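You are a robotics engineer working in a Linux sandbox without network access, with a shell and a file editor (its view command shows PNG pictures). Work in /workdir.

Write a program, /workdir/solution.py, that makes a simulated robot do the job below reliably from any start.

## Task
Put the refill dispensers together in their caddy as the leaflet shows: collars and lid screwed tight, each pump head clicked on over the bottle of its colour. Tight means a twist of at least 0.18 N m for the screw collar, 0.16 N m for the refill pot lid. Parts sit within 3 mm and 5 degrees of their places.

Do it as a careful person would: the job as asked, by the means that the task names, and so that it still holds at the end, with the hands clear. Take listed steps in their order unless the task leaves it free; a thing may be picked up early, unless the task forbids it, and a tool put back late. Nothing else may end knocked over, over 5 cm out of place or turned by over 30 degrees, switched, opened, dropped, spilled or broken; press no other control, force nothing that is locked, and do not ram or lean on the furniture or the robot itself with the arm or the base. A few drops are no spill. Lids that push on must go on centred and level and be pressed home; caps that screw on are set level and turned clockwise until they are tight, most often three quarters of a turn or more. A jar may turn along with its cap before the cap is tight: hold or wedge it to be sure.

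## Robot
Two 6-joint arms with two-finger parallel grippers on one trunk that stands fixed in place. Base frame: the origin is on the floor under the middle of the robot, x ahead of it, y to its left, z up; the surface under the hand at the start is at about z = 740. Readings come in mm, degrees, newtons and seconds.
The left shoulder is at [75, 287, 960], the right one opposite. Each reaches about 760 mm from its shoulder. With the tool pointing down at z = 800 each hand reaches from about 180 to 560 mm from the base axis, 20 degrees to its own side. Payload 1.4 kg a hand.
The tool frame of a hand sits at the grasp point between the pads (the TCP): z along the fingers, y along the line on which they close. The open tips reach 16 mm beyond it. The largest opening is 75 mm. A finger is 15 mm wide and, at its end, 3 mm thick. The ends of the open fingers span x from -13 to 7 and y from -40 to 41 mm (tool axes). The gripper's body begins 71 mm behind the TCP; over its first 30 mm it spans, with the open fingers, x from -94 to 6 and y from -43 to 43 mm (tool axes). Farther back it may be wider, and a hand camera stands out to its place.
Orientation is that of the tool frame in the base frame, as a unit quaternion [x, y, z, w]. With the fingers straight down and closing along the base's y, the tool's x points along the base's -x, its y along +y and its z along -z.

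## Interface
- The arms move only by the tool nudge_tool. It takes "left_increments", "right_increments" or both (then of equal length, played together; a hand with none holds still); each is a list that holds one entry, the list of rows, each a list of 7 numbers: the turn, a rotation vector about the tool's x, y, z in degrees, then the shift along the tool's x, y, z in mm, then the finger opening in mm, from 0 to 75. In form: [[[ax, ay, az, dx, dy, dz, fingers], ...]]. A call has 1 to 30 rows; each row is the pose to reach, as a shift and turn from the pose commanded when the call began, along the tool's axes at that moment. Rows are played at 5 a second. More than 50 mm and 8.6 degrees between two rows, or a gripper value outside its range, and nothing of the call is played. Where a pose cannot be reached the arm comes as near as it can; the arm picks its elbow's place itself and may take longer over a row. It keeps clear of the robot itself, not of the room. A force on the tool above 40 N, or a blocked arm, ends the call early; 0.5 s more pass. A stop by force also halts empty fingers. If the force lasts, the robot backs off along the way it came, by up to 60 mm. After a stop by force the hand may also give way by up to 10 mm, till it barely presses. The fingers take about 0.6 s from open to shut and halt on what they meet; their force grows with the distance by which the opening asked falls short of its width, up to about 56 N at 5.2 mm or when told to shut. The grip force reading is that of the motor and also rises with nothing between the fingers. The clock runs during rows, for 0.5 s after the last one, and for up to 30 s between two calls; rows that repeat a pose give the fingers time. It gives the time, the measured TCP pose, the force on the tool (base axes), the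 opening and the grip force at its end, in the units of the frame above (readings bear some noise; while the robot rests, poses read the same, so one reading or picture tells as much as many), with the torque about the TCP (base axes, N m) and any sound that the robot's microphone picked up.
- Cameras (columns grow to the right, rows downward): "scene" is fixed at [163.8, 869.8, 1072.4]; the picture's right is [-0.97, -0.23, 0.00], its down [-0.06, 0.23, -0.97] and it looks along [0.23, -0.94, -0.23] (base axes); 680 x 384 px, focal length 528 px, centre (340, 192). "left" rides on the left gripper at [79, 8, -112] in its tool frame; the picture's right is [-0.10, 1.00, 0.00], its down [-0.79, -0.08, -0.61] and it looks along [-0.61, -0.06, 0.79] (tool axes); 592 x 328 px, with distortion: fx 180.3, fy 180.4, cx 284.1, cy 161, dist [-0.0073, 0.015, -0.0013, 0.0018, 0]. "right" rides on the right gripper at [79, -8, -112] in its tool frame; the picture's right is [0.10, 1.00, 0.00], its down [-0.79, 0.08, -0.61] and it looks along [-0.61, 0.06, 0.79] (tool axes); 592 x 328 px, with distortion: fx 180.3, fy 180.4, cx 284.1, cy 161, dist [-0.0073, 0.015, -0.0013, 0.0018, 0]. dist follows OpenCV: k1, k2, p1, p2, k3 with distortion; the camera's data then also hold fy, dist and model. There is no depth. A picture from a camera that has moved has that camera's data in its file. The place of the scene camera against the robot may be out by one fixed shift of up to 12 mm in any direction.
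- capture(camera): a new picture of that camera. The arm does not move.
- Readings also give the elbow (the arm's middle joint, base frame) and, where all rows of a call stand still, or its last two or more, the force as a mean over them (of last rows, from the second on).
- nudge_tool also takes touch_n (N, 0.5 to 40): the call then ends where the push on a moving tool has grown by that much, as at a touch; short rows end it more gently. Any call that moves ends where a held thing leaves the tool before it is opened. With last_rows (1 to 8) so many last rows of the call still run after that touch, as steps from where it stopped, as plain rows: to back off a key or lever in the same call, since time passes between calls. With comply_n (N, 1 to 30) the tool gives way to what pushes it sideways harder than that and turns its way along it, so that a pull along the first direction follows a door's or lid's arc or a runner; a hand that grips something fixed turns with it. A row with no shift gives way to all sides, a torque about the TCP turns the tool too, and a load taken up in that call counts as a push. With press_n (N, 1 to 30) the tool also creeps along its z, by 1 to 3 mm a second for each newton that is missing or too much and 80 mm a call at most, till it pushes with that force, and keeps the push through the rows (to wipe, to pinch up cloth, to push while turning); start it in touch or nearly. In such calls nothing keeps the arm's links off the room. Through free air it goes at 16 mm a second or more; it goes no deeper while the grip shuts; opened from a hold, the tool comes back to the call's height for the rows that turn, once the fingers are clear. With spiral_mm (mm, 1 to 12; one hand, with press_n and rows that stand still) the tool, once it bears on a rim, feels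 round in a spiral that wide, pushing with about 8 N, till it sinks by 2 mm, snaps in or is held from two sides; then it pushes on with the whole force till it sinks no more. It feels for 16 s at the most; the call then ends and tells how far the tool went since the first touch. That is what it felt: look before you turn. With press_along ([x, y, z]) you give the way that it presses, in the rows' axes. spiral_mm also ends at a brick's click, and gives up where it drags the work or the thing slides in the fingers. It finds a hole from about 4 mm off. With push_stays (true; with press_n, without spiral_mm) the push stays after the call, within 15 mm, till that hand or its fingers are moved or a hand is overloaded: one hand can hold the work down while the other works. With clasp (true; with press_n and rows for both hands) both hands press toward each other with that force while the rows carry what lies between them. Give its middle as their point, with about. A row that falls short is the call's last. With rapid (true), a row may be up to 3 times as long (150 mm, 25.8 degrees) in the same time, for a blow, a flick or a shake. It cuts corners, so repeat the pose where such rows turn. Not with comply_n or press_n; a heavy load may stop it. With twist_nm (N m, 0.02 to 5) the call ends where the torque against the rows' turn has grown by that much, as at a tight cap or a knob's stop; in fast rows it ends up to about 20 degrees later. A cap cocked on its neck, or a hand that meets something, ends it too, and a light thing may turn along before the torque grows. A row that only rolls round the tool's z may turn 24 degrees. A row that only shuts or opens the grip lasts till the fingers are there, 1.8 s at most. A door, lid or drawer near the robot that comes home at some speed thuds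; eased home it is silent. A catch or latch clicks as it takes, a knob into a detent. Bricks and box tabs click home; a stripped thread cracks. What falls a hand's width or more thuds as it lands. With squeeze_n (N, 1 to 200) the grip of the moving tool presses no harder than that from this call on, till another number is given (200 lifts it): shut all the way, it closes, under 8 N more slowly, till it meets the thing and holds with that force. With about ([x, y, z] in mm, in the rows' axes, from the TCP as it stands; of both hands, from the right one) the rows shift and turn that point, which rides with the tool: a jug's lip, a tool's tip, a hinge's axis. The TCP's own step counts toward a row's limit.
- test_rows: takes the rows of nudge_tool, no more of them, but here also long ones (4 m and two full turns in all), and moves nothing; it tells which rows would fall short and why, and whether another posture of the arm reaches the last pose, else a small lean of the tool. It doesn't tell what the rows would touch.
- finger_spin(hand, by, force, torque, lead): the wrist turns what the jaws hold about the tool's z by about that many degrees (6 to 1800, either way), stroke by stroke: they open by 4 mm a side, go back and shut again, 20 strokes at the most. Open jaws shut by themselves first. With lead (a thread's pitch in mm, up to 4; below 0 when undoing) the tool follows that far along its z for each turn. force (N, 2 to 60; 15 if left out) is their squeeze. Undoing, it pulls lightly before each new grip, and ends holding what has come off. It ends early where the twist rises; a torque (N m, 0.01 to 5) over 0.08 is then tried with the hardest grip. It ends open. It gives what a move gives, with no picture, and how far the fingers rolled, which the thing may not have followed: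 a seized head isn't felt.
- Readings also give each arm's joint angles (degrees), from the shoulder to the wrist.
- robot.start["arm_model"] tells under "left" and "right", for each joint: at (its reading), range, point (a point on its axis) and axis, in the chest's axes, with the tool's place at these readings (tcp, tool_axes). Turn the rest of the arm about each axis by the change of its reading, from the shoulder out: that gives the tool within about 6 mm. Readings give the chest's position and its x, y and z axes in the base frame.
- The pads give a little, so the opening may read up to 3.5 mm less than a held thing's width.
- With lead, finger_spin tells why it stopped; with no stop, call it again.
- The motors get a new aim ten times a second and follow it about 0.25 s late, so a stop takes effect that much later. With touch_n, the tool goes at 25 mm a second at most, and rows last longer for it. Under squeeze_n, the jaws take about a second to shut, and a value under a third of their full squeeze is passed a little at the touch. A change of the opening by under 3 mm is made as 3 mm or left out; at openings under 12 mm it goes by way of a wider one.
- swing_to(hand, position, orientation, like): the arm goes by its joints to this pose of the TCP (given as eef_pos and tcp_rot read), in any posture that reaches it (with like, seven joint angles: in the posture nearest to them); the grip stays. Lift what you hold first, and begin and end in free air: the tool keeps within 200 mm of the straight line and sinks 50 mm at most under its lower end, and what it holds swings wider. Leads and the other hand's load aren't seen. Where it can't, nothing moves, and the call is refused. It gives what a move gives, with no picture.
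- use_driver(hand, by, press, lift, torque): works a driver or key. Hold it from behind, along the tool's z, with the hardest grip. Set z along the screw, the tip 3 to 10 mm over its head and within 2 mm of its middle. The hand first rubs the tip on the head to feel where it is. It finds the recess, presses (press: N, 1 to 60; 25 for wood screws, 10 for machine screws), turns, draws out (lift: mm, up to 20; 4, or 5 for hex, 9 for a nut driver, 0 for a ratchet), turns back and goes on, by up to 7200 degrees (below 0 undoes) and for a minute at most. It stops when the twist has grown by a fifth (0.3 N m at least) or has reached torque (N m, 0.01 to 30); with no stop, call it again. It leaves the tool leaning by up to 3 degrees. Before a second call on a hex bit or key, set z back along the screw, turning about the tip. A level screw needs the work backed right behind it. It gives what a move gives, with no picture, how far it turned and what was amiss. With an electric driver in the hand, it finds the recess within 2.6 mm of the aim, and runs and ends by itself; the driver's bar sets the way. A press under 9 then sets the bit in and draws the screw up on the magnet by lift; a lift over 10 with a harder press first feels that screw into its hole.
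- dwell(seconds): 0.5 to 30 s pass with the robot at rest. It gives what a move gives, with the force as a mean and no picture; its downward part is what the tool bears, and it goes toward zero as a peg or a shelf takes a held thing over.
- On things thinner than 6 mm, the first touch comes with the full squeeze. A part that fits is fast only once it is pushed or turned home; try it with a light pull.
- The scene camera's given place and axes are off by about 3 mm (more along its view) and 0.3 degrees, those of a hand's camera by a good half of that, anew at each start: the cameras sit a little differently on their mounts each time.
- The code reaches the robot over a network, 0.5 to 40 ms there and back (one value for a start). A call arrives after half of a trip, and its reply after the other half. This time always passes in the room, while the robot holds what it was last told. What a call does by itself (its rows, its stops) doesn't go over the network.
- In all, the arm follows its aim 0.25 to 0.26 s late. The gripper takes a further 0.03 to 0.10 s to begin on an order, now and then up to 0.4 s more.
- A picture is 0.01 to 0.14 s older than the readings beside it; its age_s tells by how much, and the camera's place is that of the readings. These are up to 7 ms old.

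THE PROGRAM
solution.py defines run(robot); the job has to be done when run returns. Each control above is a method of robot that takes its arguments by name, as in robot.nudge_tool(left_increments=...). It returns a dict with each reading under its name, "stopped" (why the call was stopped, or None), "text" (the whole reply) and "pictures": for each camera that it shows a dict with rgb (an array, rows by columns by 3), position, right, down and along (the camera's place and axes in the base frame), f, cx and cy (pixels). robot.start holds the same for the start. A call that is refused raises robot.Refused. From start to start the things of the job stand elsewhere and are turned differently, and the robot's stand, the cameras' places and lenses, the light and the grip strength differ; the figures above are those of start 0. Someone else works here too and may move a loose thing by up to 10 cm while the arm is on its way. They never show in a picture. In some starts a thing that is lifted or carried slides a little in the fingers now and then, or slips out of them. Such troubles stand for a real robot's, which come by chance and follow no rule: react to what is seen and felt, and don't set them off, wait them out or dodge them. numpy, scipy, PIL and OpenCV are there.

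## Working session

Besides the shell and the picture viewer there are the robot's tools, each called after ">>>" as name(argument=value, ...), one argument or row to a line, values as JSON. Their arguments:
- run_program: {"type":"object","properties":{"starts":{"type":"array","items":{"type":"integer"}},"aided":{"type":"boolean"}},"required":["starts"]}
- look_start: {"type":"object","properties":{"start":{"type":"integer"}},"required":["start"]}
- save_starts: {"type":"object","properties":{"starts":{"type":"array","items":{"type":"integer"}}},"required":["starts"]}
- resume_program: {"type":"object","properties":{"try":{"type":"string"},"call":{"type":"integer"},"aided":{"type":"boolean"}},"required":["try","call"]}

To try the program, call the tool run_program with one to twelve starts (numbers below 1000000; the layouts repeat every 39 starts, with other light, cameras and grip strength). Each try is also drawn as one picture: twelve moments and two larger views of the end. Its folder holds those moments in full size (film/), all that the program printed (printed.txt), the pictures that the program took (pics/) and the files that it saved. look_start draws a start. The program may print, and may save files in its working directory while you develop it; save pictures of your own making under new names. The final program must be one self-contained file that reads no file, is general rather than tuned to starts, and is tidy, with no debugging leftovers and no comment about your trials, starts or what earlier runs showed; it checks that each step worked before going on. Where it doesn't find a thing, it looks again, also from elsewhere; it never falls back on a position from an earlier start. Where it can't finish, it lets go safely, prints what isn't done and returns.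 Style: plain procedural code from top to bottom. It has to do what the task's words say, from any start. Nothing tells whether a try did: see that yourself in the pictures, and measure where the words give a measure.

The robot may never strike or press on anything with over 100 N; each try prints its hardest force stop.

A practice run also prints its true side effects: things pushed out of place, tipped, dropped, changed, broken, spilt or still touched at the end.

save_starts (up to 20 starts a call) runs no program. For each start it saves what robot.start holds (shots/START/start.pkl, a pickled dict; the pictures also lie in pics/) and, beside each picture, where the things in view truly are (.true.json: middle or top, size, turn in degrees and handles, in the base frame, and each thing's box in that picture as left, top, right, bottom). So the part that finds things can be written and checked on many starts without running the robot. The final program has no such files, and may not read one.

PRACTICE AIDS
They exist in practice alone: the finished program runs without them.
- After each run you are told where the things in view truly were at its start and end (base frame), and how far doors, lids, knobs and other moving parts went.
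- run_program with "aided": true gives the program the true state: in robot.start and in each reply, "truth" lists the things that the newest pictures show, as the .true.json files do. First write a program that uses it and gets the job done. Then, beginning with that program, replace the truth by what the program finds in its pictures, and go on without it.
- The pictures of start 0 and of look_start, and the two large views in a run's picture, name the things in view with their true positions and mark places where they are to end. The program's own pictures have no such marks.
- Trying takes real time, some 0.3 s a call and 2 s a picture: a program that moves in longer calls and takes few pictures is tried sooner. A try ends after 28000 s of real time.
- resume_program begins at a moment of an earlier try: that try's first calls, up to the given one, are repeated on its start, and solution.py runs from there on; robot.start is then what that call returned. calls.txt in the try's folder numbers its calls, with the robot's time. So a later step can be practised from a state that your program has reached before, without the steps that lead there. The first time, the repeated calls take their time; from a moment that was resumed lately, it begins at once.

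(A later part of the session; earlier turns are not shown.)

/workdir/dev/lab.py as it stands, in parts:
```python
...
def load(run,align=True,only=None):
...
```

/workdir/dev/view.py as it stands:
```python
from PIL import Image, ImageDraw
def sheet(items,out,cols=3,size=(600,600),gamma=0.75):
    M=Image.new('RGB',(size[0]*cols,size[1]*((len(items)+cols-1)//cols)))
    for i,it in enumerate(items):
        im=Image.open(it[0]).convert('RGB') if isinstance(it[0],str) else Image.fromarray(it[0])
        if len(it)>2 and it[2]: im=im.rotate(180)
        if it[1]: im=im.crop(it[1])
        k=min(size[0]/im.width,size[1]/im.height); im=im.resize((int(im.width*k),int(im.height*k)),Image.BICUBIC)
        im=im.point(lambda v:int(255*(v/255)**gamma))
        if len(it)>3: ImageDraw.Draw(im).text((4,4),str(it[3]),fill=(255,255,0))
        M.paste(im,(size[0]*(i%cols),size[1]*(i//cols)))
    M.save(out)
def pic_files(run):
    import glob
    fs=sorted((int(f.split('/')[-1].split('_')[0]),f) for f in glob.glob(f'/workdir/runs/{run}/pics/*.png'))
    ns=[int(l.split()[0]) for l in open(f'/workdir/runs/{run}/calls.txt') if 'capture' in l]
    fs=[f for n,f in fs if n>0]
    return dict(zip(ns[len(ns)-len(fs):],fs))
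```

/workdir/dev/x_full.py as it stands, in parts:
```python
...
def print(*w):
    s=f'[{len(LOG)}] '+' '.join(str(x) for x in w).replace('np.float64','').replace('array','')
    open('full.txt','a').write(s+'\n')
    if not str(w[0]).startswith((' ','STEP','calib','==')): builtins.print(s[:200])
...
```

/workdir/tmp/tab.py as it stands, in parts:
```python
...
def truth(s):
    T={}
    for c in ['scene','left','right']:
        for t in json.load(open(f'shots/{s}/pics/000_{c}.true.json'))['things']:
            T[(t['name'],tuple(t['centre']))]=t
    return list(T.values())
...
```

```bash
cd /workdir; cat dev/calls.py dev/sh.py dev/lab.py tmp/k.py tmp/l.py tmp/e.py tmp/h.py tmp/v.py tmp/m.py dev/x6.py; ls runs | tail -20
```

```text
"""calls.py run first last [-t]: readings of the calls"""
import sys,pickle,numpy as np
np.set_printoptions(precision=1,suppress=True,linewidth=200)
D=pickle.load(open(f'/workdir/runs/{sys.argv[1]}/log.pkl','rb'))
for l in D['log'][int(sys.argv[2])-1:int(sys.argv[3])]:
    if l['call']=='capture':
        if '-c' in sys.argv: print(l['n'],'capture',[(t['name'][-8:],t['centre'],t['yaw'],t['tilt']) for t in l.get('truth') or [] if any(k in t['name'] for k in sys.argv[sys.argv.index('-c')+1].split(','))])
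        continue
    h=[k for k in l['args'] if 'incr' in k][0].split('_')[0]; r=np.array(l['args'][h+'_increments'][0])
    print(l['n'],h[0],len(r),r[-1],'|',np.array(l[h+'_eef_pos']),np.array(l[h+'_wrist_force']),l[h+'_width'],np.delete(l[h+'_joint angles'],2) if '-q' in sys.argv else '',[x[:330] for x in l['text'].split('\n') if not x.startswith(('time','left_','right_','chest'))])
"""sh.py run first last [cols] [crop] [k]: contact sheet of a run's hand pictures (numbers are call numbers)"""
import sys,glob; sys.path.insert(0,'/workdir/dev')
from view import *
run=sys.argv[1]; a=int(sys.argv[2]); b=int(sys.argv[3])
cols=int(sys.argv[4]) if len(sys.argv)>4 else 3; crop=eval(sys.argv[5]) if len(sys.argv)>5 else (108,0,508,328); k=float(sys.argv[6]) if len(sys.argv)>6 else 1.2
it=[(f,crop,True,n) for n,f in pic_files(run).items() if a<=n<=b]
sheet(it,'/workdir/tmp/a.png',cols,(int((crop[2]-crop[0])*k),int((crop[3]-crop[1])*k)),.8); print([i[3] for i in it])
import glob, pickle, sys, time, os, json
for f in sorted(glob.glob('/workdir/src/*.py')): exec(compile(open(f).read(),f,'exec'))
sys.path.insert(0,'/workdir/dev')
from view import *
np.set_printoptions(precision=2, suppress=True, linewidth=200)
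def T_of(p,q): return pose(p,Rotation.from_quat(q).as_matrix())
def camT(p):
    R=np.array([p['right'],p['down'],p['along']]).T; U,_,V=np.linalg.svd(R); return pose(p['position'],U@V)
def overlay(view,items,k=3,crop=None,others=()):
    im=cv2.resize(view.lens['rgb'],None,fx=k,fy=k,interpolation=cv2.INTER_CUBIC)
    cs,_=cv2.findContours(cv2.resize(view.free,None,fx=k,fy=k,interpolation=cv2.INTER_NEAREST),cv2.RETR_LIST,cv2.CHAIN_APPROX_NONE); cv2.drawContours(im,cs,-1,(0,0,255),1)
    allp=[]
    for th,T in items:
        P,uv,n=visible_edges(view,th,T,[o for o in others if o is not th])
        if not len(P): continue
        d,s=nearest_edges(view.image,uv,n,2); allp.append(uv)
        for a,e,q in zip(uv,d,s): cv2.circle(im,tuple(np.round((a+.5)*k-.5).astype(int)),1 if k<5 else 2,(0,255,0) if abs(e)<.6 and q>10 else (255,0,0),-1)
    if crop and allp:
        uv=np.vstack(allp); lo=np.maximum(uv.min(0)-crop,0)*k; hi=(uv.max(0)+crop)*k; im=im[int(lo[1]):int(hi[1]),int(lo[0]):int(hi[0])]
    return np.ascontiguousarray(im[::-1,::-1])
def truths(st,L):
    TR={}
    for l in [st]+L:
        for t in l.get('truth',[]): TR[t['name'],tuple(t['centre'])]=t
    return list(TR.values())
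def load(run,align=True,only=None):
    D=pickle.load(open(f'/workdir/runs/{run}/log.pkl','rb'))
    S.zero={};S.stand={};S.flange={}; set_errors(D['errors']); V=[]; files=pic_files(run); w=dict(left=75,right=75)
    for l in D['log']:
        if l['call']=='capture':
            h=l['args']['camera']
            if h=='scene': continue
            if only and l['n'] not in only: continue
            if 'rgb' not in l['pictures'][h]: l['pictures'][h]['rgb']=np.array(Image.open(files[l['n']]).convert('RGB'))
            v=make_view(h,l['pictures'][h],l['q'][h],w[h]); v.n=l['n']; v.truth=l.get('truth'); v.things=l.get('things'); V.append(v)
        elif 'left_width' in l: w={h:l[h+'_width'] for h in SIDE}
    if align and D['truth']:
        t=D['truth']['bottle caddy'][0]; T=pose([*t['centre'][:2],740],rot_z(t['yaw']))
        fs=[s for s in (sight_caddy(v,[T]) for v in V[:22:3]) if s and np.linalg.norm(s.T[:3,3]-T[:3,3])<25]
        d=np.median([difference(s.T,T) for s in fs],0); d[2:5]=0; A=T@inverse(moved(T,d)); D['align']=A
        for h in SIDE: S.stand[h]=A@S.stand[h]
        for v in V: v.camera=camera_pose(v)
    return D,V
def mosaic(V,z=740,step=1.5):
    xs,ys=np.arange(100,800,step),np.arange(-650,650,step); acc=0;W=0
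    for v in V:
        im,ok=top_view(v,z,xs,ys); g=np.stack(np.broadcast_arrays(xs[:,None],ys[None,:],float(z)),-1)-v.camera[:3,3]
        w=ok*(abs(g[...,2])/np.linalg.norm(g,axis=2))**12; acc=acc+im*w[...,None]; W=W+w
    im=(acc/(W[...,None]+1e-12)).astype(np.uint8)[::-1,::-1].copy()
    for x in range(100,800,100): cv2.line(im,(0,int((xs[-1]-x)/step)),(len(ys),int((xs[-1]-x)/step)),(0,255,255),1)
    for y in range(-600,650,100): cv2.line(im,(int((ys[-1]-y)/step),0),(int((ys[-1]-y)/step),len(xs)),(0,255,255) if y else (255,0,0),1)
    return im
def load2(run,n):
    ns={}; exec(open('/workdir/dev/cal.py').read().split('def use_cal')[0],ns)
    D=pickle.load(open(f'/workdir/runs/{run}/log.pkl','rb'))
    S.zero={};S.stand={};S.flange={}; set_errors(np.array(ns['CAL'][n][0])); V={}; w={h:D['start'][h+'_width'] for h in SIDE}
    for h in SIDE: S.stand[h]=np.array(ns['CAL'][n][1])@S.stand[h]
    for l in D['log']:
        if l['call']=='capture':
            h=l['args']['camera']
            if h=='scene': continue
            v=make_view(h,l['pictures'][h],l['q'][h],w[h]); v.n=l['n']; v.truth=l.get('truth'); v.w=w[h]; V[v.n]=v
        elif 'left_width' in l: w={h:l[h+'_width'] for h in SIDE}
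    return D,V
def rectify(v,O,ex,ey,us,vs,k=6,grid=10):
    u=np.arange(us[0],us[1],1/k); w=np.arange(vs[1],vs[0],-1/k)
    P=np.array(O,float)+u[None,:,None]*np.array(ex)+w[:,None,None]*np.array(ey)
    im=sample(v.lens['rgb'],project(v.lens,v.camera,P),cv2.INTER_CUBIC).copy()
    for a in range(-300,300,grid):
        for b in range(-300,300,grid):
            if us[0]<a<us[1] and vs[0]<b<vs[1]: cv2.circle(im,(int((a-us[0])*k),int((vs[1]-b)*k)),2 if a and b else 3,(255,0,0),-1)
    return im
def facing(v,p,us,vs,k=6,grid=10):
    d=unit((np.array(p,float)-v.camera[:3,3])*[1,1,0]); return rectify(v,p,np.cross(d,UP),UP,us,vs,k,grid)
def zoom(v,p,half=40,k=5):
    u=project(v.lens,v.camera,np.array([p],float))[0]; im=cv2.getRectSubPix(v.lens['rgb'],(2*half,2*half),tuple(map(float,np.round(u)+.5)))
    return cv2.resize(im[::-1,::-1],None,fx=k,fy=k,interpolation=cv2.INTER_CUBIC)
def scatter(xs,ys,lim,title,size=300):
    im=np.full((size,size,3),255,np.uint8); f=lambda v,l:int(size/2+v/l*size/2)
    for g in np.arange(-5,5,.5): cv2.line(im,(f(g,lim[0]),0),(f(g,lim[0]),size),(220,)*3 if g else (0,0,0)); cv2.line(im,(0,f(g,lim[1])),(size,f(g,lim[1])),(220,)*3 if g else (0,0,0))
    for (x,y),c in zip(zip(xs,ys),[(255,0,0),(0,0,255),(0,160,0),(0,0,0)]):
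        for a,b in zip(x,y): cv2.circle(im,(f(a,lim[0]),f(-b,lim[1])),2,c,-1)
    cv2.putText(im,title,(4,14),0,.45,(0,0,0)); return im
def load3(run):
    import re
    D,V=load(run,False); w=open(f'/workdir/runs/{run}/printed.txt').read().strip().split('\n')[-1]
    a=[float(x) for x in re.findall(r'-?\d+\.?\d*',w)]; t=D['truth']['bottle caddy'][0]
    T=pose(a[:3],rot_z(t['yaw']+wrap(a[3]-t['yaw'],180))); D['caddy']=pose([*t['centre'][:2],740],rot_z(t['yaw'])); A=D['caddy']@inverse(T)
    for h in SIDE: S.stand[h]=A@S.stand[h]
    for v in V: v.camera=camera_pose(v)
    return D,V
S.wood={}
def classes(v):
    im=np.zeros(v.image.shape,np.uint8)
    for k,c in dict(green=(0,200,0),blue=(0,90,255),pink=(255,0,200),gold=(255,200,0),grey=(70,70,70),white=(255,255,255)).items(): im[colours(v)[k]]=c
    return im
"""picks: tool against the thing, call by call"""
exec(open('/workdir/dev/lab.py').read()); exec(open('/workdir/dev/world.py').read())
run=sys.argv[1]; D=pickle.load(open(f'/workdir/runs/{run}/log.pkl','rb')); S.zero={};S.stand={};S.flange={}; set_errors(D['errors'])
S.things=[t for t in D['things'] if t.kind not in RESTS]
C={h:read_pose(D['start'],h) for h in SIDE}; want=[tuple(map(int,a.split('-'))) for a in sys.argv[2:]]
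for l in D['log']:
    if l['call']!='nudge_tool': continue
    h=[k for k in l['args'] if 'incr' in k][0].split('_')[0]; rows=np.array(l['args'][h+'_increments'][0]); r=rows[-1]
    C[h]=C[h]@pose(r[3:6],rot(r[:3])); M=read_pose(l,h)
    if l['stopped']: C[h]=M
    if any(a<=l['n']<=b for a,b in want):
        T=tool_at(h,np.delete(l[h+'_joint angles'],2)); B=placed(T,gripper_balls(round(l[h+'_width'])))
        print(l['n'],h[0],'tool',T[:3,3].round(1),'lag',difference(M,C[h]).round(1),'F',l[h+'_wrist_force'],'w',l[h+'_width'],'headroom',round(headroom(B),1),'clear',round(clearance(B),1))
exec(open('/workdir/dev/lab.py').read())
for run in sys.argv[2:]:
    D=pickle.load(open(f'/workdir/runs/{run}/log.pkl','rb')); C={h:read_pose(D['start'],h) for h in SIDE}; R={h:[] for h in SIDE}
    for l in D['log']:
        if l['call']!='nudge_tool': continue
        h=[k for k in l['args'] if 'incr' in k][0].split('_')[0]; rows=np.array(l['args'][h+'_increments'][0]); r=rows[-1]
        C[h]=C[h]@pose(r[3:6],rot(r[:3])); M=read_pose(l,h)
        if l['stopped']: C[h]=M; R[h].append([l['n']]+[np.nan]*12); continue
        q=joints_for(h,C[h])
        R[h].append([l['n'],*difference(M,C[h]),*(joints_for(h,M)-q)])
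    for h in SIDE:
        A=np.array(R[h]); k=int(sys.argv[1]); print(run,h)
        for i in range(0,len(A),k): print('  ',int(A[i,0]),np.nanmedian(A[i:i+k,1:7],0),np.nanmedian(A[i:i+k,7:],0),'stop' if np.isnan(A[i:i+k]).any() else '')
"""true end state in the caddy's frame, from the last pictures that showed each thing"""
exec(open('/workdir/dev/lab.py').read())
for run in sys.argv[1:]:
    D=pickle.load(open(f'/workdir/runs/{run}/log.pkl','rb')); best={}
    for l in D['log']:
        tr=l.get('truth') or []; c=[t for t in tr if t['name']=='bottle caddy']
        if not c: continue
        c=c[0]; T=pose([*c['centre'][:2],748],rot_z(c['yaw']))
        for t in tr:
            p=apply(inverse(T),t['centre'])
            if abs(p[1])<12 and abs(p[0])<110 and t is not c and 'board' not in t['name']:
                k=int(np.abs(np.array(POCKETS)-p[0]).argmin()); best[k,t['name']]=(p-[POCKETS[k],0,0],wrap(t['yaw']-c['yaw']),t['tilt'],l['n'])
    print(run)
    for k in sorted(best): print('  ',k,best[k][0].round(1),best[k][1:])
exec(open('/workdir/dev/lab.py').read()); exec(open('/workdir/dev/world.py').read())
import re
want=sys.argv[1].split(',')
for run in sys.argv[2:]:
    D=pickle.load(open(f'/workdir/runs/{run}/log.pkl','rb')); L=D['log']
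    S.zero={};S.stand={};S.flange={}; set_errors(D['errors'])
    lines=[(int(l[1:l.index(']')]),l[l.index(']')+1:].rstrip()) for l in open(f'/workdir/runs/{run}/full.txt') if l[0]=='[']
    caps=[l for l in L if l['call']=='capture']
    for i,(n,s) in enumerate(lines):
        if not s.startswith('   hover'): continue
        k=max(j for j,c in enumerate(caps) if c['n']<n); c=caps[k]; h=c['args']['camera']; T=tool_at(h,c['q'][h])
        num,kind,col,_,held,_=[t for t in c['things'] if t[4] is not None][0]
        if kind not in want: continue
        P=T@held; ce=apply(P,extent(kind)[0])
        tr=min((t for t in c['truth'] if KINDS.get(t['name'],(0,))[0]==kind),key=lambda t:np.linalg.norm(t['centre']-ce),default=None)
        jars=[t for t in c['things'] if t[5] and t[1] in('bottle','pot')]
        if tr is None or not jars: continue
        j=min(jars,key=lambda t:np.linalg.norm(t[3][:2,3]-P[:2,3])); jc=apply(j[3],extent(j[1])[0])
        tj=min((t for t in c['truth'] if KINDS.get(t['name'],(0,))[0]==j[1]),key=lambda t:np.linalg.norm(t['centre']-jc),default=None)
        if tj is None: continue
        ti=[np.subtract(t['centre'],tj['centre'])[:2] for t in c['truth'] if t['name']=='pump insert' and np.linalg.norm(np.subtract(t['centre'],tj['centre'])[:2])<9]
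        err=(np.array(tr['centre'])-tj['centre'])-(ce-jc); y=bearing(T[:,1])-90; e=rot_z(-y)@err
        seq=[]
        for m,t in lines[i+1:]:
            w=t.split()
            if w[0] not in('touch','wiggle','down','press'): break
            v=re.findall(r'-?\d+\.?\d*',t[t.index('['):]); seq.append(w[0][0]+f'{float(v[2]):.1f}'+('*' if 'True' in t else ''))
        print(run[-7:],c['n'],kind,'fwd/side/z',e.round(1),'tilt',tr['tilt'],f'{tilt_of(P):.0f} pitch {180-tilt_of(T):.0f}',ti,*seq,t[-22:] if w[0] not in('refit',) else '')
"""v.py run:n,n ... : held thing overlays (pose as known BEFORE the picture)"""
exec(open('/workdir/dev/lab.py').read())
it=[]
for a in sys.argv[1:]:
    run,ns=a.split(':'); ns=[int(n) for n in ns.split(',')]
    D,V=load(run,False,ns)
    for v in V:
        held=[t for t in v.things if t[4] is not None]
        T=tool_at(v.hand,v.q)
        if held: kind=held[0][1]; P=T@held[0][4]
        else:
            t=min((t for t in v.things if t[3] is not None),key=lambda t:np.linalg.norm(apply(t[3],extent(t[1])[0]*[0,0,1.6])-T[:3,3])); kind=t[1]; P=t[3]
        th=SimpleNamespace(kind=kind); c=apply(P,extent(kind)[0])
        half=45 if kind in('insert','bottle') else 30
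        it.append((zoom(v,c,half,4*45/half),None,False,f'{run[-7:]} {v.n}'))
        im=v.lens['rgb']; k=4*45/half; z=zoom(v,c,half,k).copy(); u=np.round(project(v.lens,v.camera,np.array([c]))[0])+.5
        _,uv,_=visible_edges(v,th,P,[])
        for p in uv: cv2.circle(z,tuple(np.round((half-(p-u))*k-.5).astype(int)),1,(255,0,0),-1)
        it.append((z,None,False,''))
sheet(it,'/workdir/tmp/a.png',4,(360,360),.75)
exec(open('/workdir/dev/lab.py').read())
for run in sys.argv[1:]:
    D=pickle.load(open(f'/workdir/runs/{run}/log.pkl','rb'))
    for l in D['log']:
        if l['call']=='nudge_tool' and l['stopped']: print(run,l['n'],l['stopped'],'||',[x for x in l['text'].split('\n') if not x.startswith(('time','left_','right_','chest'))])
def run(robot):
    import glob
    n=max(int(f.split('_')[-1][:-4]) for f in glob.glob('/workdir/runs/023_start1/state_*.pkl'))
    restore(robot,'023_start1',n); hand='right'; S.working=hand
    head=[t for t in S.things if t.kind=='head' and t.colour=='blue'][0]
    def show(tag):
        r=S.robot.capture(camera=hand)
        print(tag,[(t['name'][-6:],t['centre'],t['yaw']) for t in r['truth'] if t['name'] in('pump head','bottle caddy','toner dispenser','pump insert') and (abs(t['centre'][1]-head.T[1,3])<25 or 'caddy' in t['name'])],round(bearing(tool(hand)[:,1]),1),S.reading[hand+'_ft_torque'],width(hand))
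    opts=[(stance_cost(hand,head.T@grip_pose('head',y,p),30,30,stack_at(head.T)),y,p) for y in(270,262,278) for p in (0,7.5,15)]
    c,y,p=min(opts); print(opts); G=head.T@grip_pose('head',y,p)
    travel(hand,raised(G,30),30); show('over')
    settle(hand,raised(G,1),1.0); shut_on(hand,18,30); show('shut')
    c=head.T[:3,3]
    for a in (-3,-6,-9,-12,-20,-12,-6):
        go(hand,turned(raised(G,1),c,UP*a),pace=3); show(a)
    relax(hand); set_fingers(hand,30); withdraw(hand,35); show('end'); dump()
022_start4
022_start6
022_start8
022_start9
023_start0
023_start1
023_start10
023_start20
023_start3
023_start9
024_start1
025_start1
026_start39
026_start42
026_start44
026_start49
026_start54
026_start55
026_start65
026_start69
```

```bash
cd /workdir; export OMP_NUM_THREADS=1 OPENBLAS_NUM_THREADS=1; python3 tmp/l.py 25 026_start39; python3 tmp/m.py 026_start39 026_start55 | cut -c1-600
```

```text
026_start39 left
   1 [ 0.11  0.25 -0.29 -0.02  0.04 -0.11] [-0.05 -0.05 -0.08  0.18 -0.06 -0.07] 
   99 [-0.03  0.04  0.97 -0.08  0.11 -0.05] [-0.02 -0.1  -0.04  0.13 -0.14 -0.05] 
   134 [-0.51  1.06 -0.15  0.23  0.04  0.02] [-0.02 -0.13  0.25 -0.04  0.05  0.01] 
   163 [-0.17  0.03  1.   -0.04  0.23 -0.01] [ 0.02 -0.01 -0.05  0.11 -0.07  0.05] 
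   197 [-0.25  0.46  1.42 -0.   -0.06 -0.06] [-0.04 -0.1  -0.03  0.04 -0.11 -0.06] 
   336 [-0.89  0.53  2.37 -0.14  0.03 -0.  ] [ 0.   -0.41  0.54 -0.29 -0.18 -0.02] 
   368 [-0.9   0.01  0.6  -0.14 -0.01 -0.02] [ 0.01 -0.17  0.01 -0.07 -0.12 -0.02] 
   395 [-0.51  0.25  0.41 -0.05  0.07  0.11] [ 0.01 -0.2   0.03 -0.03 -0.1   0.06] stop
026_start39 right
   2 [-0.09 -0.09 -0.02 -0.01 -0.04 -0.01] [-0.01 -0.08  0.12 -0.05  0.02 -0.04] 
   76 [-0.28  0.2   0.08  0.    0.17  0.06] [ 0.03  0.03 -0.01  0.08 -0.14 -0.07] 
   260 [ 0.27  0.24  0.45  0.09 -0.15  0.06] [-0.   -0.03 -0.07 -0.11 -0.02 -0.06] 
   295 [-0.05  0.2   0.12 -0.14 -0.06  0.03] [ 0.03 -0.    0.11 -0.04  0.03  0.04] 
   330 [ 0.75 -0.32  1.3  -0.13 -0.32  0.13] [ 0.02 -0.24  0.25 -0.17  0.33 -0.12] 
   439 [ 0.13 -0.34 -0.04 -0.11 -0.09  0.06] [ 0.04 -0.06  0.18 -0.16  0.12 -0.07] 
   466 [-0.88 -1.    1.54 -0.   -0.19 -0.11] [-0.07 -0.41  0.22 -0.11  0.01 -0.07] stop
   495 [-3.11 -3.03  1.75 -0.17 -0.05 -0.73] [-0.26 -1.04  1.54 -0.65  0.19  0.41] 
   532 [-3.06 -1.93  0.49 -0.24 -0.11 -0.6 ] [-0.22 -0.71  1.54 -0.68  0.33  0.26] 
026_start39 401 stopped in row 28 (left hand): the torque grew by the amount asked; the commanded pose is now the measured one || ["left joints allow a turn about the tool's z of: [120.0, -120.0]", 'stopped in row 28 (left hand): the torque grew by the amount asked; the commanded pose is now the measured one']
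026_start39 474 stopped in row 29 (right hand): the torque grew by the amount asked; the commanded pose is now the measured one || ["right joints allow a turn about the tool's z of: [120.0, -120.0]", 'stopped in row 29 (right hand): the torque grew by the amount asked; the commanded pose is now the measured one']
026_start55 413 stopped in row 28 (right hand): the torque grew by the amount asked; the commanded pose is now the measured one || ["right joints allow a turn about the tool's z of: [120.0, -120.0]", 'stopped in row 28 (right hand): the torque grew by the amount asked; the commanded pose is now the measured one']
026_start55 489 stopped in row 29 (right hand): the torque grew by the amount asked; the commanded pose is now the measured one || ["right joints allow a turn about the tool's z of: [120.0, -120.0]", 'stopped in row 29 (right hand): the torque grew by the amount asked; the commanded pose is now the measured one']
026_start55 566 stopped in row 28 (right hand): the torque grew by the amount asked; the commanded pose is now the measured one || ["right joints allow a turn about the tool's z of: [120.0, -120.0]", 'stopped in row 28 (right hand): the torque grew by the amount asked; the commanded pose is now the measured one']
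026_start55 712 stopped in row 2 (right hand): the held thing left the tool; the commanded pose is now the measured one || ["right joints allow a turn about the tool's z of: [90.0, -150.0]", 'stopped in row 2 (right hand): the held thing left the tool; the commanded pose is now the measured one']
```

```bash
cd /workdir; for s in 65 44; do echo "=== $s"; grep -v -E "refit|load|find|==|hover|touch|wiggle|down|shut|seat" runs/026_start$s/full.txt | cut -c1-230; done
```

```text
=== 65
[0] STEP looking round
[58] calibration ['r', 'r', 'r', 'r', 'l', 'l', 'r', 'l', 'l', 'l', 'l', 'l', 'l', 'l', 'l', 'l', 'l', 'r', 'r', 'r', 'r', 'r', 'r'] [1.28 1.05 1.02 0.95 0.37 0.58 0.62 0.68 0.61 0.67 1.08 0.77 0.54 0.45 1.79 0.62 0.36 1.39 1.32 0
[58] STEP the caddy to a handy place
[63]   lettering 1 6.0536847
[65]  plan caddy None [484.87  78.15 755.37] 0 -25 13 6 [((2.6), 'left', (270, (7.5)), (270, (7.5)), ([315.,   0., 740.]))] inf
[83] STEP the gold pot into its pocket
[85]  plan pot gold [441.53 352.85 776.  ] 0 69 12 11 [((5.5), 'left', (0, (7.5)), (270, (7.5)), ([315.42,  95.65, 748.07]))] inf
[110] STEP the green bottle into its pocket
[112]  plan bottle green [533.87 275.72 795.  ] 0 -8 5 31 [((0.5), 'left', (0, (7.5)), (270, (7.5)), ([316.02, -90.14, 748.34]))] inf
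[146] STEP the blue bottle into its pocket
[148]  plan bottle blue [475.5  425.07 795.  ] 0 55 18 28 [((2.4), 'left', (0, (15.0)), (180, (15.0)), ([314.65, -26.88, 748.08]))] inf
[183] STEP the pink bottle into its pocket
[185]  plan bottle pink [480.43 268.42 795.  ] 0 -4 38 25 [((2.3), 'left', (0, (15.0)), (180, (15.0)), ([314.21,  32.66, 747.71]))] inf
[215] STEP an insert into the green bottle
[218]  plan insert white [ 547.32 -126.32  812.5 ] 0 -89 49 186 [((1.7), 'right', (105, (22.5)), (285, (22.5)), ([314.31, -90.77, 761.71]))] inf
[256] STEP an insert into the blue bottle
[258]  plan insert white [ 549.04 -196.51  812.54] 0 -89 53 197 [((1.5), 'right', (105, (22.5)), (285, (22.5)), ([315.25, -26.96, 761.53]))] inf
[295] STEP an insert into the pink bottle
[297]  plan insert white [ 549.43 -266.87  812.55] 0 -89 55 189 [((1.6), 'right', (90, (22.5)), (285, (22.5)), ([315.59,  35.77, 761.24]))] inf
[332] STEP a collar on the green bottle
[334]  plan collar gold [ 477.88 -126.91  756.5 ] 0 -1 78 248 [((1.1), 'right', (120, (0.0)), (270, (0.0)), ([315.54, -88.73, 835.54]))] inf
[364]   strokes right 0 -156 54
[372]   stroke 209 False -0.02 [-0.04  0.6  -0.41] 29.4
[379]   stroke 419 False 0.03 [-0.37  1.01  0.28] 30.1
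[386]   stroke 628 False 0.01 [-0.43  0.67 -0.16] 30.1
[392]   stroke 738 True -0.04 [-1.85 -0.51  0.08] 29.1
[393]    tighten -57.1 0.15 [0.15, -0.01, 0.19]
[394]    tighten -58.3 0.2 [0.18, 0.0, 0.24]
[395]    tighten -59.4 0.26 [0.17, 0.0, 0.3]
[396]    tighten -60.2 0.26 [0.21, -0.01, 0.3]
[397]    tighten -61.1 0.24 [0.24, -0.04, 0.28]
[398]    tighten -61.9 0.43 [0.08, -0.02, 0.47]
[399]    tighten -62.6 0.27 [0.2, -0.02, 0.31]
[400]    tighten -63.2 0.28 [0.27, -0.04, 0.32]
[401]    tighten -63.9 0.32 [0.21, -0.04, 0.36]
[402]    tighten -64.3 0.33 [0.19, -0.06, 0.37]
[406] STEP a collar on the blue bottle
[408]  plan collar gold [ 644.55 -168.33  748.5 ] 0 30 0 253 [] inf
[408] a collar on the blue bottle: no grip takes it there
[414]  plan collar gold [ 643.9  -169.46  748.5 ] 0 32 0 252 [] inf
[414] a collar on the blue bottle: no grip takes it there
[420]  plan collar gold [ 644.64 -168.94  748.5 ] 0 35 0 252 [] inf
[420] a collar on the blue bottle: no grip takes it there
[426]  plan collar gold [ 643.83 -169.36  748.5 ] 0 1 0 252 [] inf
[426] a collar on the blue bottle: no grip takes it there
[432]  plan collar gold [ 644.31 -169.44  748.5 ] 0 -5 1 252 [((9.5), 'right', (75, (45.0)), (330, (45.0)), ([316.03, -25.45, 835.21]))] inf
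[465] a collar on the blue bottle: no hand can get a view of the place
[510] a collar on the blue bottle: the caddy is not to be seen
[512] STEP the hands clear
[513] Not done: a collar on the blue bottle; a collar on the pink bottle; the green head on its bottle; the blue head on its bottle; the pink head on its bottle; the lid on the pot
=== 44
[0] STEP looking round
[58] calibration ['r', 'r', 'r', 'r', 'l', 'l', 'r', 'l', 'l', 'l', 'l', 'l', 'l', 'l', 'l', 'l', 'l', 'r', 'r', 'r', 'r', 'r', 'r'] [1.18 0.79 0.91 0.95 0.64 0.53 2.14 0.53 0.61 0.48 0.79 0.24 0.49 0.52 2.09 1.11 0.8  7.5  0.69 1
[58] STEP the caddy to a handy place
[62]   lettering 1 9.44815
[64]  plan caddy None [437.01  54.2  755.39] 0 -96 10 8 [((8.8), 'right', (90, (15.0)), (90, (15.0)), ([315.,  60., 740.]))] inf
[89] STEP the gold pot into its pocket
[92]  plan pot gold [389.54 376.95 776.  ] 0 9 28 11 [((6.4), 'left', (90, (0.0)), (270, (0.0)), ([331.63, 150.01, 748.15]))] inf
[117] STEP the green bottle into its pocket
[119]  plan bottle green [458.67 277.34 795.  ] 0 -2 31 34 [((0.2), 'left', (0, (0.0)), (270, (0.0)), ([299.67, -34.5 , 747.47]))] inf
[147] STEP the blue bottle into its pocket
[149]  plan bottle blue [461.45 407.77 795.  ] 0 89 33 34 [((2.3), 'left', (270, (15.0)), (180, (15.0)), ([310.47,  26.51, 747.53]))] inf
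[176] STEP the pink bottle into its pocket
[178]  plan bottle pink [569.39 296.9  787.  ] 0 128 12 38 [((2.6), 'left', (270, (15.0)), (180, (15.0)), ([320.8 ,  87.31, 747.64]))] inf
[210] STEP an insert into the green bottle
[213]  plan insert white [ 466.9  -284.01  812.38] 0 -91 139 232 [((0.5), 'right', (90, (7.5)), (285, (7.5)), ([299.98, -35.63, 761.23]))] inf
[249] STEP an insert into the blue bottle
[251]  plan insert white [ 468.24 -214.21  812.45] 0 -91 136 240 [((0.9), 'right', (105, (15.0)), (285, (15.0)), ([310.99,  28.09, 761.37]))] inf
[283] STEP an insert into the pink bottle
[285]  plan insert white [ 470.08 -144.15  812.47] 0 -91 135 204 [((1.5), 'right', (120, (15.0)), (300, (15.0)), ([321.59,  88.59, 761.58]))] inf
[317] STEP a collar on the green bottle
[319]  plan collar gold [ 400.39 -141.68  756.5 ] 0 -5 80 255 [((1.0), 'right', (120, (-7.5)), (270, (-7.5)), ([299.32, -33.4 , 835.04]))] inf
[350]   strokes right 0 -137 73
[357]   stroke 210 False -0.03 [ 0.07 -0.15 -1.03] 29.6
[363]   stroke 420 False 0.0 [ 0.51  0.5  -1.77] 29.0
[372]   stroke 629 False 0.05 [-1.01  0.12 -0.56] 29.3
[377]   stroke 732 True -0.04 [-1.32  0.31 -1.18] 29.9
[378]    tighten -31.5 0.21 [-0.07, 0.09, 0.25]
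[379]    tighten -32.9 0.31 [0.01, 0.1, 0.35]
[380]    tighten -34.1 0.32 [0.12, 0.1, 0.36]
[384] STEP a collar on the blue bottle
[386]  plan collar gold [ 410.55 -291.83  756.5 ] 0 38 41 260 [((3.5), 'right', (210, (-22.5)), (75, (-22.5)), ([309.98,  27.52, 835.11]))] inf
[419]   strokes right 0 -132 78
[426]   stroke 210 False 0.02 [-0.15  1.42 -0.5 ] 29.3
[435]   stroke 420 False 0.0 [-0.36  0.68 -3.38] 29.9
[444]   stroke 630 False -0.01 [-0.96  1.44 -2.34] 30.2
[452]   stroke 731 True -0.03 [-2.61 -0.92 -0.94] 29.9
[453]    tighten -25.9 0.18 [-0.03, 0.1, 0.22]
[454]    tighten -27.3 0.25 [0.07, 0.1, 0.29]
[455]    tighten -28.7 0.27 [0.03, 0.17, 0.31]
[456]    tighten -29.9 0.26 [-0.1, 0.01, 0.3]
[457]    tighten -31.0 0.26 [-0.01, 0.08, 0.3]
[458]    tighten -32.1 0.25 [-0.05, 0.11, 0.29]
[459]    tighten -33.7 0.26 [-0.06, 0.1, 0.3]
[460]    tighten -35.3 0.25 [-0.06, -0.01, 0.29]
[461]    tighten -37.3 0.14 [-0.07, 0.05, 0.18]
[462]    tighten -39.3 0.17 [-0.11, 0.05, 0.21]
[463]    tighten -41.0 0.27 [-0.11, -0.05, 0.31]
[464]    tighten -41.7 0.33 [-0.04, 0.03, 0.37]
[465]    tighten -42.3 0.35 [-0.09, -0.03, 0.39]
[469] STEP a collar on the pink bottle
[471]  plan collar gold [ 423.77 -208.64  756.5 ] 0 12 15 262 [((5.9), 'right', (345, (37.5)), (330, (37.5)), ([319.88,  88.18, 835.68]))] inf
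[506]   strokes right 0 -128 82
[515]   stroke 210 False 0.01 [-0.57  1.87 -2.18] 29.6
[524]   stroke 419 False -0.02 [-1.4   2.27 -2.77] 29.9
[533]   stroke 629 False -0.01 [-1.04  1.74 -2.9 ] 29.9
[541]   stroke 731 True 0.07 [-3.16  0.03 -1.22] 29.6
[542]    tighten -22.3 0.16 [-0.03, 0.01, 0.2]
[543]    tighten -25.0 0.06 [-0.02, 0.03, 0.1]
[544]    tighten -27.1 0.18 [-0.1, -0.06, 0.22]
[545]    tighten -28.8 0.23 [-0.05, -0.06, 0.27]
[546]    tighten -30.2 0.27 [-0.18, 0.02, 0.31]
[547]    tighten -31.4 0.31 [-0.06, -0.02, 0.35]
[548]    tighten -32.5 0.31 [-0.22, -0.03, 0.35]
[552] a collar on the pink bottle: the caddy is not where it was
[588] a collar on the pink bottle: the caddy is not to be seen
[593]   strokes left 0 -201 -14
[600]   stroke 1 True 0.0 [-0.15 -0.63  0.  ] 29.9
[601]    tighten -17.2 0.09 [0.05, 0.1, 0.13]
[602]    tighten -18.6 0.43 [0.11, 0.06, 0.47]
[603]    tighten -19.9 0.4 [0.14, 0.04, 0.44]
[607] STEP the green head on its bottle
[610]  plan head green [ 357.91 -215.93  757.  ] 0 147 68 67 [((0.4), 'right', (278, (0.0)), (278, (0.0)), ([298.26, -35.73, 866.2 ]))] inf
[653]   press 8 [  1.17  -0.73 122.21   0.2    0.18  -0.39] False
[654]   press 13 [  1.21  -1.01 121.66   0.21   0.13  -0.34] False
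[680]   press 8 [  0.84  -2.88 117.92  -0.19   0.25  -0.07] False
[681]   press 13 [  0.81  -3.08 113.26  -0.37   0.44  -0.24] True
[685] STEP the blue head on its bottle
[687]  plan head blue [ 343.66 -281.77  757.  ] 0 -90 71 71 [((1.2), 'right', (65, (7.5)), (65, (7.5)), ([310.61,  26.21, 866.2 ]))] inf
[725]   press 8 [  4.4   -1.49 121.41   0.1   -0.04  -0.28] False
[726]   press 13 [  3.67  -1.17 120.28   0.26   0.21  -0.19] False
[727]   press 17 [  3.35  -1.21 119.75   0.33   0.26  -0.17] False
[728]   press 21 [  2.81  -1.29 118.42   0.24   0.47  -0.21] False
[760] the blue head on its bottle: it does not go in
[772]  plan head blue [ 375.73 -150.21  757.  ] 0 0 84 71 [((1.0), 'right', (65, (0.0)), (65, (0.0)), ([309.24,  26.9 , 866.51]))] inf
[831] the blue head on its bottle: it does not go in
[847]  plan head blue [ 376.08 -152.35  757.  ] 0 2 77 71 [((1.0), 'right', (65, (0.0)), (65, (0.0)), ([308.96,  27.03, 866.58]))] inf
[849] the blue head on its bottle: it is not where it was
[859]  plan head blue [ 361.94 -225.5   757.  ] 0 11 84 71 [((1.1), 'right', (278, (0.0)), (278, (0.0)), ([308.83,  26.54, 866.5 ]))] inf
[919] the blue head on its bottle: it does not go in
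[932]  plan head blue [ 373.71 -166.14  757.  ] 0 -170 64 71 [((0.9), 'right', (270, (0.0)), (270, (0.0)), ([308.87,  26.58, 866.29]))] inf
[992] the blue head on its bottle: it does not go in
[1009]  plan head blue [ 376.02 -166.88  757.  ] 0 -170 64 71 [((0.9), 'right', (270, (0.0)), (270, (0.0)), ([309.15,  26.42, 866.24]))] inf
[1069] the blue head on its bottle: it does not go in
[1078] STEP the hands clear
[1079] Not done: the blue head on its bottle; the pink head on its bottle; the lid on the pot
```

```bash
cd /workdir; export OMP_NUM_THREADS=1 OPENBLAS_NUM_THREADS=1; cat > tmp/j.py <<'E'
"""jumps: things that moved while not held"""
exec(open('/workdir/dev/lab.py').read())
for run in sys.argv[1:]:
    D=pickle.load(open(f'/workdir/runs/{run}/log.pkl','rb')); seen=[]; out=[]
    for l in D['log']:
        if l['call']!='capture': continue
        for t in l.get('truth') or []:
            if not any(k in t['name'] for k in ('dispenser','collar','head','pot','caddy','insert')): continue
            c=np.array(t['centre'])
            if c[2]>830: continue
            if not any(s[0]==t['name'] and np.linalg.norm(s[1]-c)<12 for s in seen):
                seen.append((t['name'],c))
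                held=[x for x in l['things'] if x[4] is not None]
                if l['n']>58 and not (held and held[0][1] in t['name'].replace('dispenser','bottle')) and not (c[0]<345 and abs(c[1]-30)<150): out.append((l['n'],t['name'],c.round().tolist(),t['tilt']))
    print(run,out)
E
python3 tmp/j.py 026_start39 026_start42 026_start44 026_start49 026_start54 026_start55 026_start65 026_start69 023_start0 023_start1 023_start3 023_start9 023_start10 023_start20; cat tmp/tab.py | head -30
```

```text
026_start39 []
026_start42 [(439, 'screw collar', [397.0, -201.0, 756.0], 0), (443, 'screw collar', [392.0, -226.0, 756.0], 0)]
026_start44 [(770, 'pump head', [386.0, -153.0, 757.0], 0), (849, 'pump head', [376.0, -216.0, 757.0], 0), (853, 'pump head', [374.0, -228.0, 757.0], 0)]
026_start49 []
026_start54 [(390, 'screw collar', [369.0, -227.0, 757.0], 1)]
026_start55 [(68, 'bottle caddy', [480.0, 89.0, 755.0], 0), (783, 'pump head', [368.0, -166.0, 755.0], 90)]
026_start65 [(477, 'screw collar', [380.0, -380.0, 748.0], 0)]
026_start69 [(82, 'bottle caddy', [409.0, -103.0, 755.0], 0), (173, 'cleanser dispenser', [311.0, -144.0, 795.0], 0), (314, 'pump insert', [312.0, -145.0, 816.0], 0)]
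023_start0 [(240, 'pump insert', [469.0, 115.0, 748.0], 83), (250, 'pump insert', [514.0, -195.0, 812.0], 0), (250, 'pump insert', [544.0, -257.0, 813.0], 5), (250, 'screw collar', [420.0, -162.0, 756.0], 0), (250, 'pump head', [484.0, -296.0, 757.0], 0), (250, 'screw collar', [618.0, -269.0, 748.0], 0), (250, 'pump head', [458.0, -241.0, 757.0], 0), (250, 'screw collar', [555.0, -142.0, 748.0], 0), (250, 'pump head', [326.0, -185.0, 757.0], 0), (252, 'pump insert', [538.0, -77.0, 817.0], 18), (252, 'pump insert', [581.0, -125.0, 812.0], 0), (252, 'screw collar', [437.0, -64.0, 756.0], 0), (252, 'pump head', [531.0, -176.0, 757.0], 0), (252, 'screw collar', [633.0, -260.0, 748.0], 0), (252, 'pump head', [493.0, -131.0, 757.0], 0), (252, 'screw collar', [618.0, -76.0, 748.0], 0), (252, 'pump head', [351.0, -107.0, 757.0], 0), (256, 'refill pot', [322.0, 233.0, 776.0], 0), (256, 'refill pot lid', [431.0, 380.0, 756.0], 0), (258, 'bottle caddy', [405.0, 158.0, 778.0], 90), (258, 'cleanser dispenser', [463.0, 75.0, 776.0], 94), (258, 'pump insert', [506.0, 126.0, 748.0], 84), (258, 'toner dispenser', [452.0, 134.0, 780.0], 86), (258, 'lotion dispenser', [440.0, 196.0, 776.0], 94), (258, 'refill pot', [411.0, 254.0, 777.0], 94), (258, 'refill pot lid', [436.0, 397.0, 756.0], 0), (261, 'pump insert', [557.0, -190.0, 812.0], 0), (261, 'pump insert', [605.0, -242.0, 812.0], 0), (261, 'screw collar', [459.0, -191.0, 756.0], 0), (261, 'pump head', [557.0, -293.0, 757.0], 0), (261, 'screw collar', [647.0, -288.0, 748.0], 0), (261, 'pump head', [517.0, -252.0, 757.0], 0), (261, 'pump head', [375.0, -237.0, 757.0], 0), (280, 'pump insert', [592.0, -113.0, 812.0], 0), (280, 'screw collar', [443.0, -79.0, 756.0], 0), (280, 'pump head', [551.0, -170.0, 757.0], 0), (280, 'pump head', [507.0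, -133.0, 757.0], 0), (280, 'screw collar', [625.0, -61.0, 748.0], 0), (280, 'pump head', [365.0, -134.0, 757.0], 0), (282, 'pump insert', [537.0, -58.0, 812.0], 0), (286, 'bottle caddy', [431.0, 160.0, 778.0], 92), (286, 'cleanser dispenser', [497.0, 83.0, 775.0], 96), (286, 'pump insert', [534.0, 138.0, 748.0], 84), (286, 'toner dispenser', [481.0, 141.0, 780.0], 87), (286, 'lotion dispenser', [462.0, 202.0, 775.0], 96), (286, 'refill pot', [427.0, 256.0, 777.0], 96), (289, 'cleanser dispenser', [510.0, 81.0, 775.0], 94), (289, 'pump insert', [565.0, -140.0, 812.0], 0), (289, 'pump insert', [618.0, -184.0, 812.0], 0), (289, 'screw collar', [468.0, -156.0, 756.0], 0), (289, 'pump head', [577.0, -242.0, 757.0], 0), (289, 'pump head', [533.0, -207.0, 757.0], 0), (289, 'pump head', [392.0, -212.0, 757.0], 0), (308, 'pump insert', [564.0, -96.0, 812.0], 0), (308, 'pump insert', [612.0, -146.0, 812.0], 0), (308, 'screw collar', [466.0, -104.0, 756.0], 0), (308, 'pump head', [566.0, -199.0, 757.0], 0), (308, 'pump head', [525.0, -160.0, 757.0], 0), (308, 'pump head', [385.0, -151.0, 757.0], 0), (314, 'bottle caddy', [445.0, 157.0, 778.0], 91), (314, 'pump insert', [549.0, 144.0, 748.0], 84), (314, 'toner dispenser', [496.0, 142.0, 780.0], 87), (317, 'cleanser dispenser', [521.0, 86.0, 775.0], 94)]
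023_start1 [(556, 'pump head', [406.0, -225.0, 757.0], 0), (652, 'pump head', [408.0, -208.0, 757.0], 0)]
023_start3 []
023_start9 [(412, 'screw collar', [337.0, -203.0, 756.0], 0), (501, 'screw collar', [588.0, -348.0, 748.0], 0), (626, 'pump head', [349.0, -195.0, 757.0], 0), (665, 'pump head', [402.0, -95.0, 749.0], 0)]
023_start10 [(583, 'bottle caddy', [507.0, -102.0, 778.0], 90), (583, 'cleanser dispenser', [426.0, -166.0, 772.0], 99), (583, 'pump insert', [553.0, -175.0, 762.0], 104), (583, 'toner dispenser', [489.0, -164.0, 767.0], 104), (583, 'pump insert', [493.0, -185.0, 762.0], 104), (583, 'lotion dispenser', [548.0, -155.0, 767.0], 104), (583, 'pump insert', [430.0, -187.0, 768.0], 99), (583, 'refill pot', [612.0, -149.0, 760.0], 90), (583, 'screw collar', [499.0, -205.0, 757.0], 104), (583, 'screw collar', [436.0, -208.0, 765.0], 99), (583, 'screw collar', [556.0, -196.0, 757.0], 104), (589, 'bottle caddy', [507.0, -61.0, 781.0], 64), (589, 'cleanser dispenser', [418.0, -100.0, 798.0], 64), (589, 'toner dispenser', [483.0, -115.0, 795.0], 79), (589, 'pump insert', [486.0, -136.0, 800.0], 79), (589, 'pump insert', [420.0, -120.0, 807.0], 64), (589, 'screw collar', [490.0, -157.0, 804.0], 79), (589, 'pump head', [324.0, -224.0, 749.0], 0), (589, 'screw collar', [422.0, -139.0, 817.0], 64), (589, 'pump head', [451.0, -392.0, 757.0], 0), (589, 'pump head', [356.0, -287.0, 757.0], 0), (591, 'bottle caddy', [508.0, -79.0, 778.0], 90), (591, 'cleanser dispenser', [418.0, -125.0, 775.0], 95), (591, 'toner dispenser', [484.0, -145.0, 760.0], 90), (591, 'pump insert', [487.0, -166.0, 760.0], 90), (591, 'pump insert', [419.0, -147.0, 773.0], 95), (591, 'screw collar', [491.0, -188.0, 760.0], 90), (591, 'screw collar', [421.0, -169.0, 771.0], 95), (623, 'screw collar',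 [419.0, -170.0, 757.0], 106), (629, 'pump head', [367.0, -205.0, 747.0], 90), (652, 'bottle caddy', [533.0, -26.0, 781.0], 72), (652, 'cleanser dispenser', [437.0, -54.0, 791.0], 78), (652, 'pump insert', [435.0, -75.0, 795.0], 78), (652, 'screw collar', [434.0, -96.0, 800.0], 78), (654, 'bottle caddy', [537.0, 32.0, 755.0], 0), (654, 'cleanser dispenser', [444.0, 38.0, 795.0], 0), (654, 'pump insert', [444.0, 38.0, 816.0], 0)]
023_start20 [(219, 'lotion dispenser', [419.0, 131.0, 787.0], 0)]
import json,glob,pickle
import numpy as np
def truth(s):
    T={}
    for c in ['scene','left','right']:
        for t in json.load(open(f'shots/{s}/pics/000_{c}.true.json'))['things']:
            T[(t['name'],tuple(t['centre']))]=t
    return list(T.values())
if __name__=='__main__':
  names=set()
  for s in range(39):
    T=truth(s)
    d=pickle.load(open(f'shots/{s}/start.pkl','rb'))
    out=f"{s:2d} "
    for n,ab in [('bottle caddy','cad'),('pump board','brd'),('cleanser dispenser','G'),('toner dispenser','B'),('lotion dispenser','P'),('refill pot','Y'),('refill pot lid','L')]:
        for t in T:
            if t['name']==n: out+=f"{ab}({t['centre'][0]:.0f},{t['centre'][1]:.0f},{t['foot_top_z'][0]:.0f},{t['yaw']:.0f}{'/%d'%t['tilt'] if t['tilt'] else ''}) "
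    print(out)
    out="     "
    for n,ab in [('screw collar','c'),('pump head','h')]:
        for t in T:
            if t['name']==n: out+=f"{ab}({t['centre'][0]:.0f},{t['centre'][1]:.0f},{t['foot_top_z'][0]:.0f},{t['yaw']:.0f}{'/%d'%t['tilt'] if t['tilt'] else ''}) "
    print(out)
    names|={(t['name'],tuple(t['size'])) for t in T}
  print(names)
```

```bash
cd /workdir; export OMP_NUM_THREADS=1 OPENBLAS_NUM_THREADS=1; cat > tmp/far.py <<'E'
import sys; sys.path.insert(0,'/workdir/tmp')
from tab import *
for s in range(39):
    T=truth(s); b=[t for t in T if t['name']=='pump board']
    o=[]
    for t in T:
        if t['name'] in('screw collar','pump head') and (t['foot_top_z'][0]<744 or t['tilt']):
            c=t['centre']; o.append(f"{t['name'][-6:]}({c[0]:.0f},{c[1]:.0f}) r{np.hypot(c[0]-60,c[1]+300):.0f} t{t['tilt']}")
    n=sum(t['name'] in('screw collar','pump head') for t in T)
    print(s,b[0]['centre'][:2] if b else None,b[0]['yaw'] if b else None,n,*o)
E
python3 tmp/far.py
```

```text
0 [352.0, -214.0] -86.0 6 collar(526,-304) r466 t0 collar(513,-156) r475 t0
1 None None 6 collar(620,-348) r562 t0 collar(608,-213) r555 t0
2 None None 6 collar(572,-331) r513 t0 p head(308,-422) r276 t0
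3 None None 6 p head(531,-217) r478 t0 collar(567,-296) r507 t0 p head(303,-91) r321 t0
4 [415.0, -255.0] -90.0 5 collar(574,-233) r518 t0 p head(323,-387) r277 t0
5 None None 6 p head(303,-174) r274 t0
6 [463.0, -296.0] -89.0 6 p head(619,-314) r559 t0
7 None None 6 collar(516,-405) r468 t0 p head(509,-465) r478 t0 collar(519,-329) r460 t0
8 [362.0, -358.0] -91.0 5
9 [362.0, -254.0] -95.0 6 collar(523,-325) r464 t0
10 [465.0, -355.0] -90.0 6 collar(619,-371) r563 t0
11 [415.0, -205.0] -90.0 6 p head(561,-301) r501 t0 p head(294,-211) r250 t0
12 [365.0, -205.0] -90.0 6 p head(516,-291) r456 t0
13 None None 6 collar(577,-348) r519 t0 p head(563,-278) r503 t0
14 None None 6 collar(570,-124) r540 t0 p head(376,-275) r317 t0
15 [415.0, -255.0] -90.0 6 p head(561,-354) r504 t180
16 [415.0, -205.0] -90.0 6 p head(554,-194) r505 t0 p head(267,-195) r232 t90
17 [465.0, -355.0] -90.0 6 collar(590,-486) r562 t0 collar(610,-376) r555 t0
18 None None 6 collar(619,-308) r559 t0 p head(518,-423) r474 t0
19 None None 6 collar(604,-246) r547 t0 p head(490,-79) r483 t0
20 [365.0, -255.0] -90.0 6 collar(524,-249) r467 t0
21 [355.0, -214.0] -86.0 6 collar(506,-302) r446 t0 p head(281,-84) r309 t0
22 [415.0, -305.0] -90.0 6 collar(569,-266) r510 t0 p head(391,-179) r352 t0
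23 [465.0, -205.0] -90.0 6 p head(628,-289) r568 t0
24 None None 6 p head(560,-364) r504 t0 p head(476,-226) r423 t0
25 [465.0, -205.0] -90.0 5 collar(609,-190) r560 t0 p head(423,-73) r428 t0
26 None None 5 collar(624,-180) r577 t0 p head(503,-353) r446 t90
27 [465.0, -305.0] -90.0 5 p head(496,-184) r451 t0
28 None None 6 p head(626,-219) r572 t0 collar(621,-329) r562 t0 p head(559,-122) r530 t0
29 None None 6 p head(519,-321) r459 t0 collar(522,-390) r471 t0 p head(238,-363) r189 t0
30 [465.0, -305.0] -90.0 6 p head(620,-291) r560 t0 collar(627,-372) r572 t0 p head(346,-283) r287 t0
31 None None 6 p head(567,-231) r512 t0 collar(566,-128) r534 t0 p head(520,-282) r460 t0
32 None None 6 p head(577,-339) r518 t0 collar(564,-221) r510 t0 p head(335,-136) r320 t0
33 [453.0, -265.0] -89.0 6 p head(620,-286) r560 t0 collar(591,-212) r538 t0 p head(398,-135) r376 t0
34 [465.0, -305.0] -90.0 6 p head(586,-396) r535 t0 p head(331,-286) r271 t0
35 None None 6 collar(610,-178) r563 t0 collar(609,-311) r549 t0
36 None None 6 p head(573,-275) r514 t0 collar(571,-339) r512 t0 p head(449,-376) r396 t0
37 [365.0, -305.0] -90.0 6 collar(525,-405) r477 t0
38 None None 6 p head(560,-225) r506 t0 collar(577,-293) r517 t0
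```

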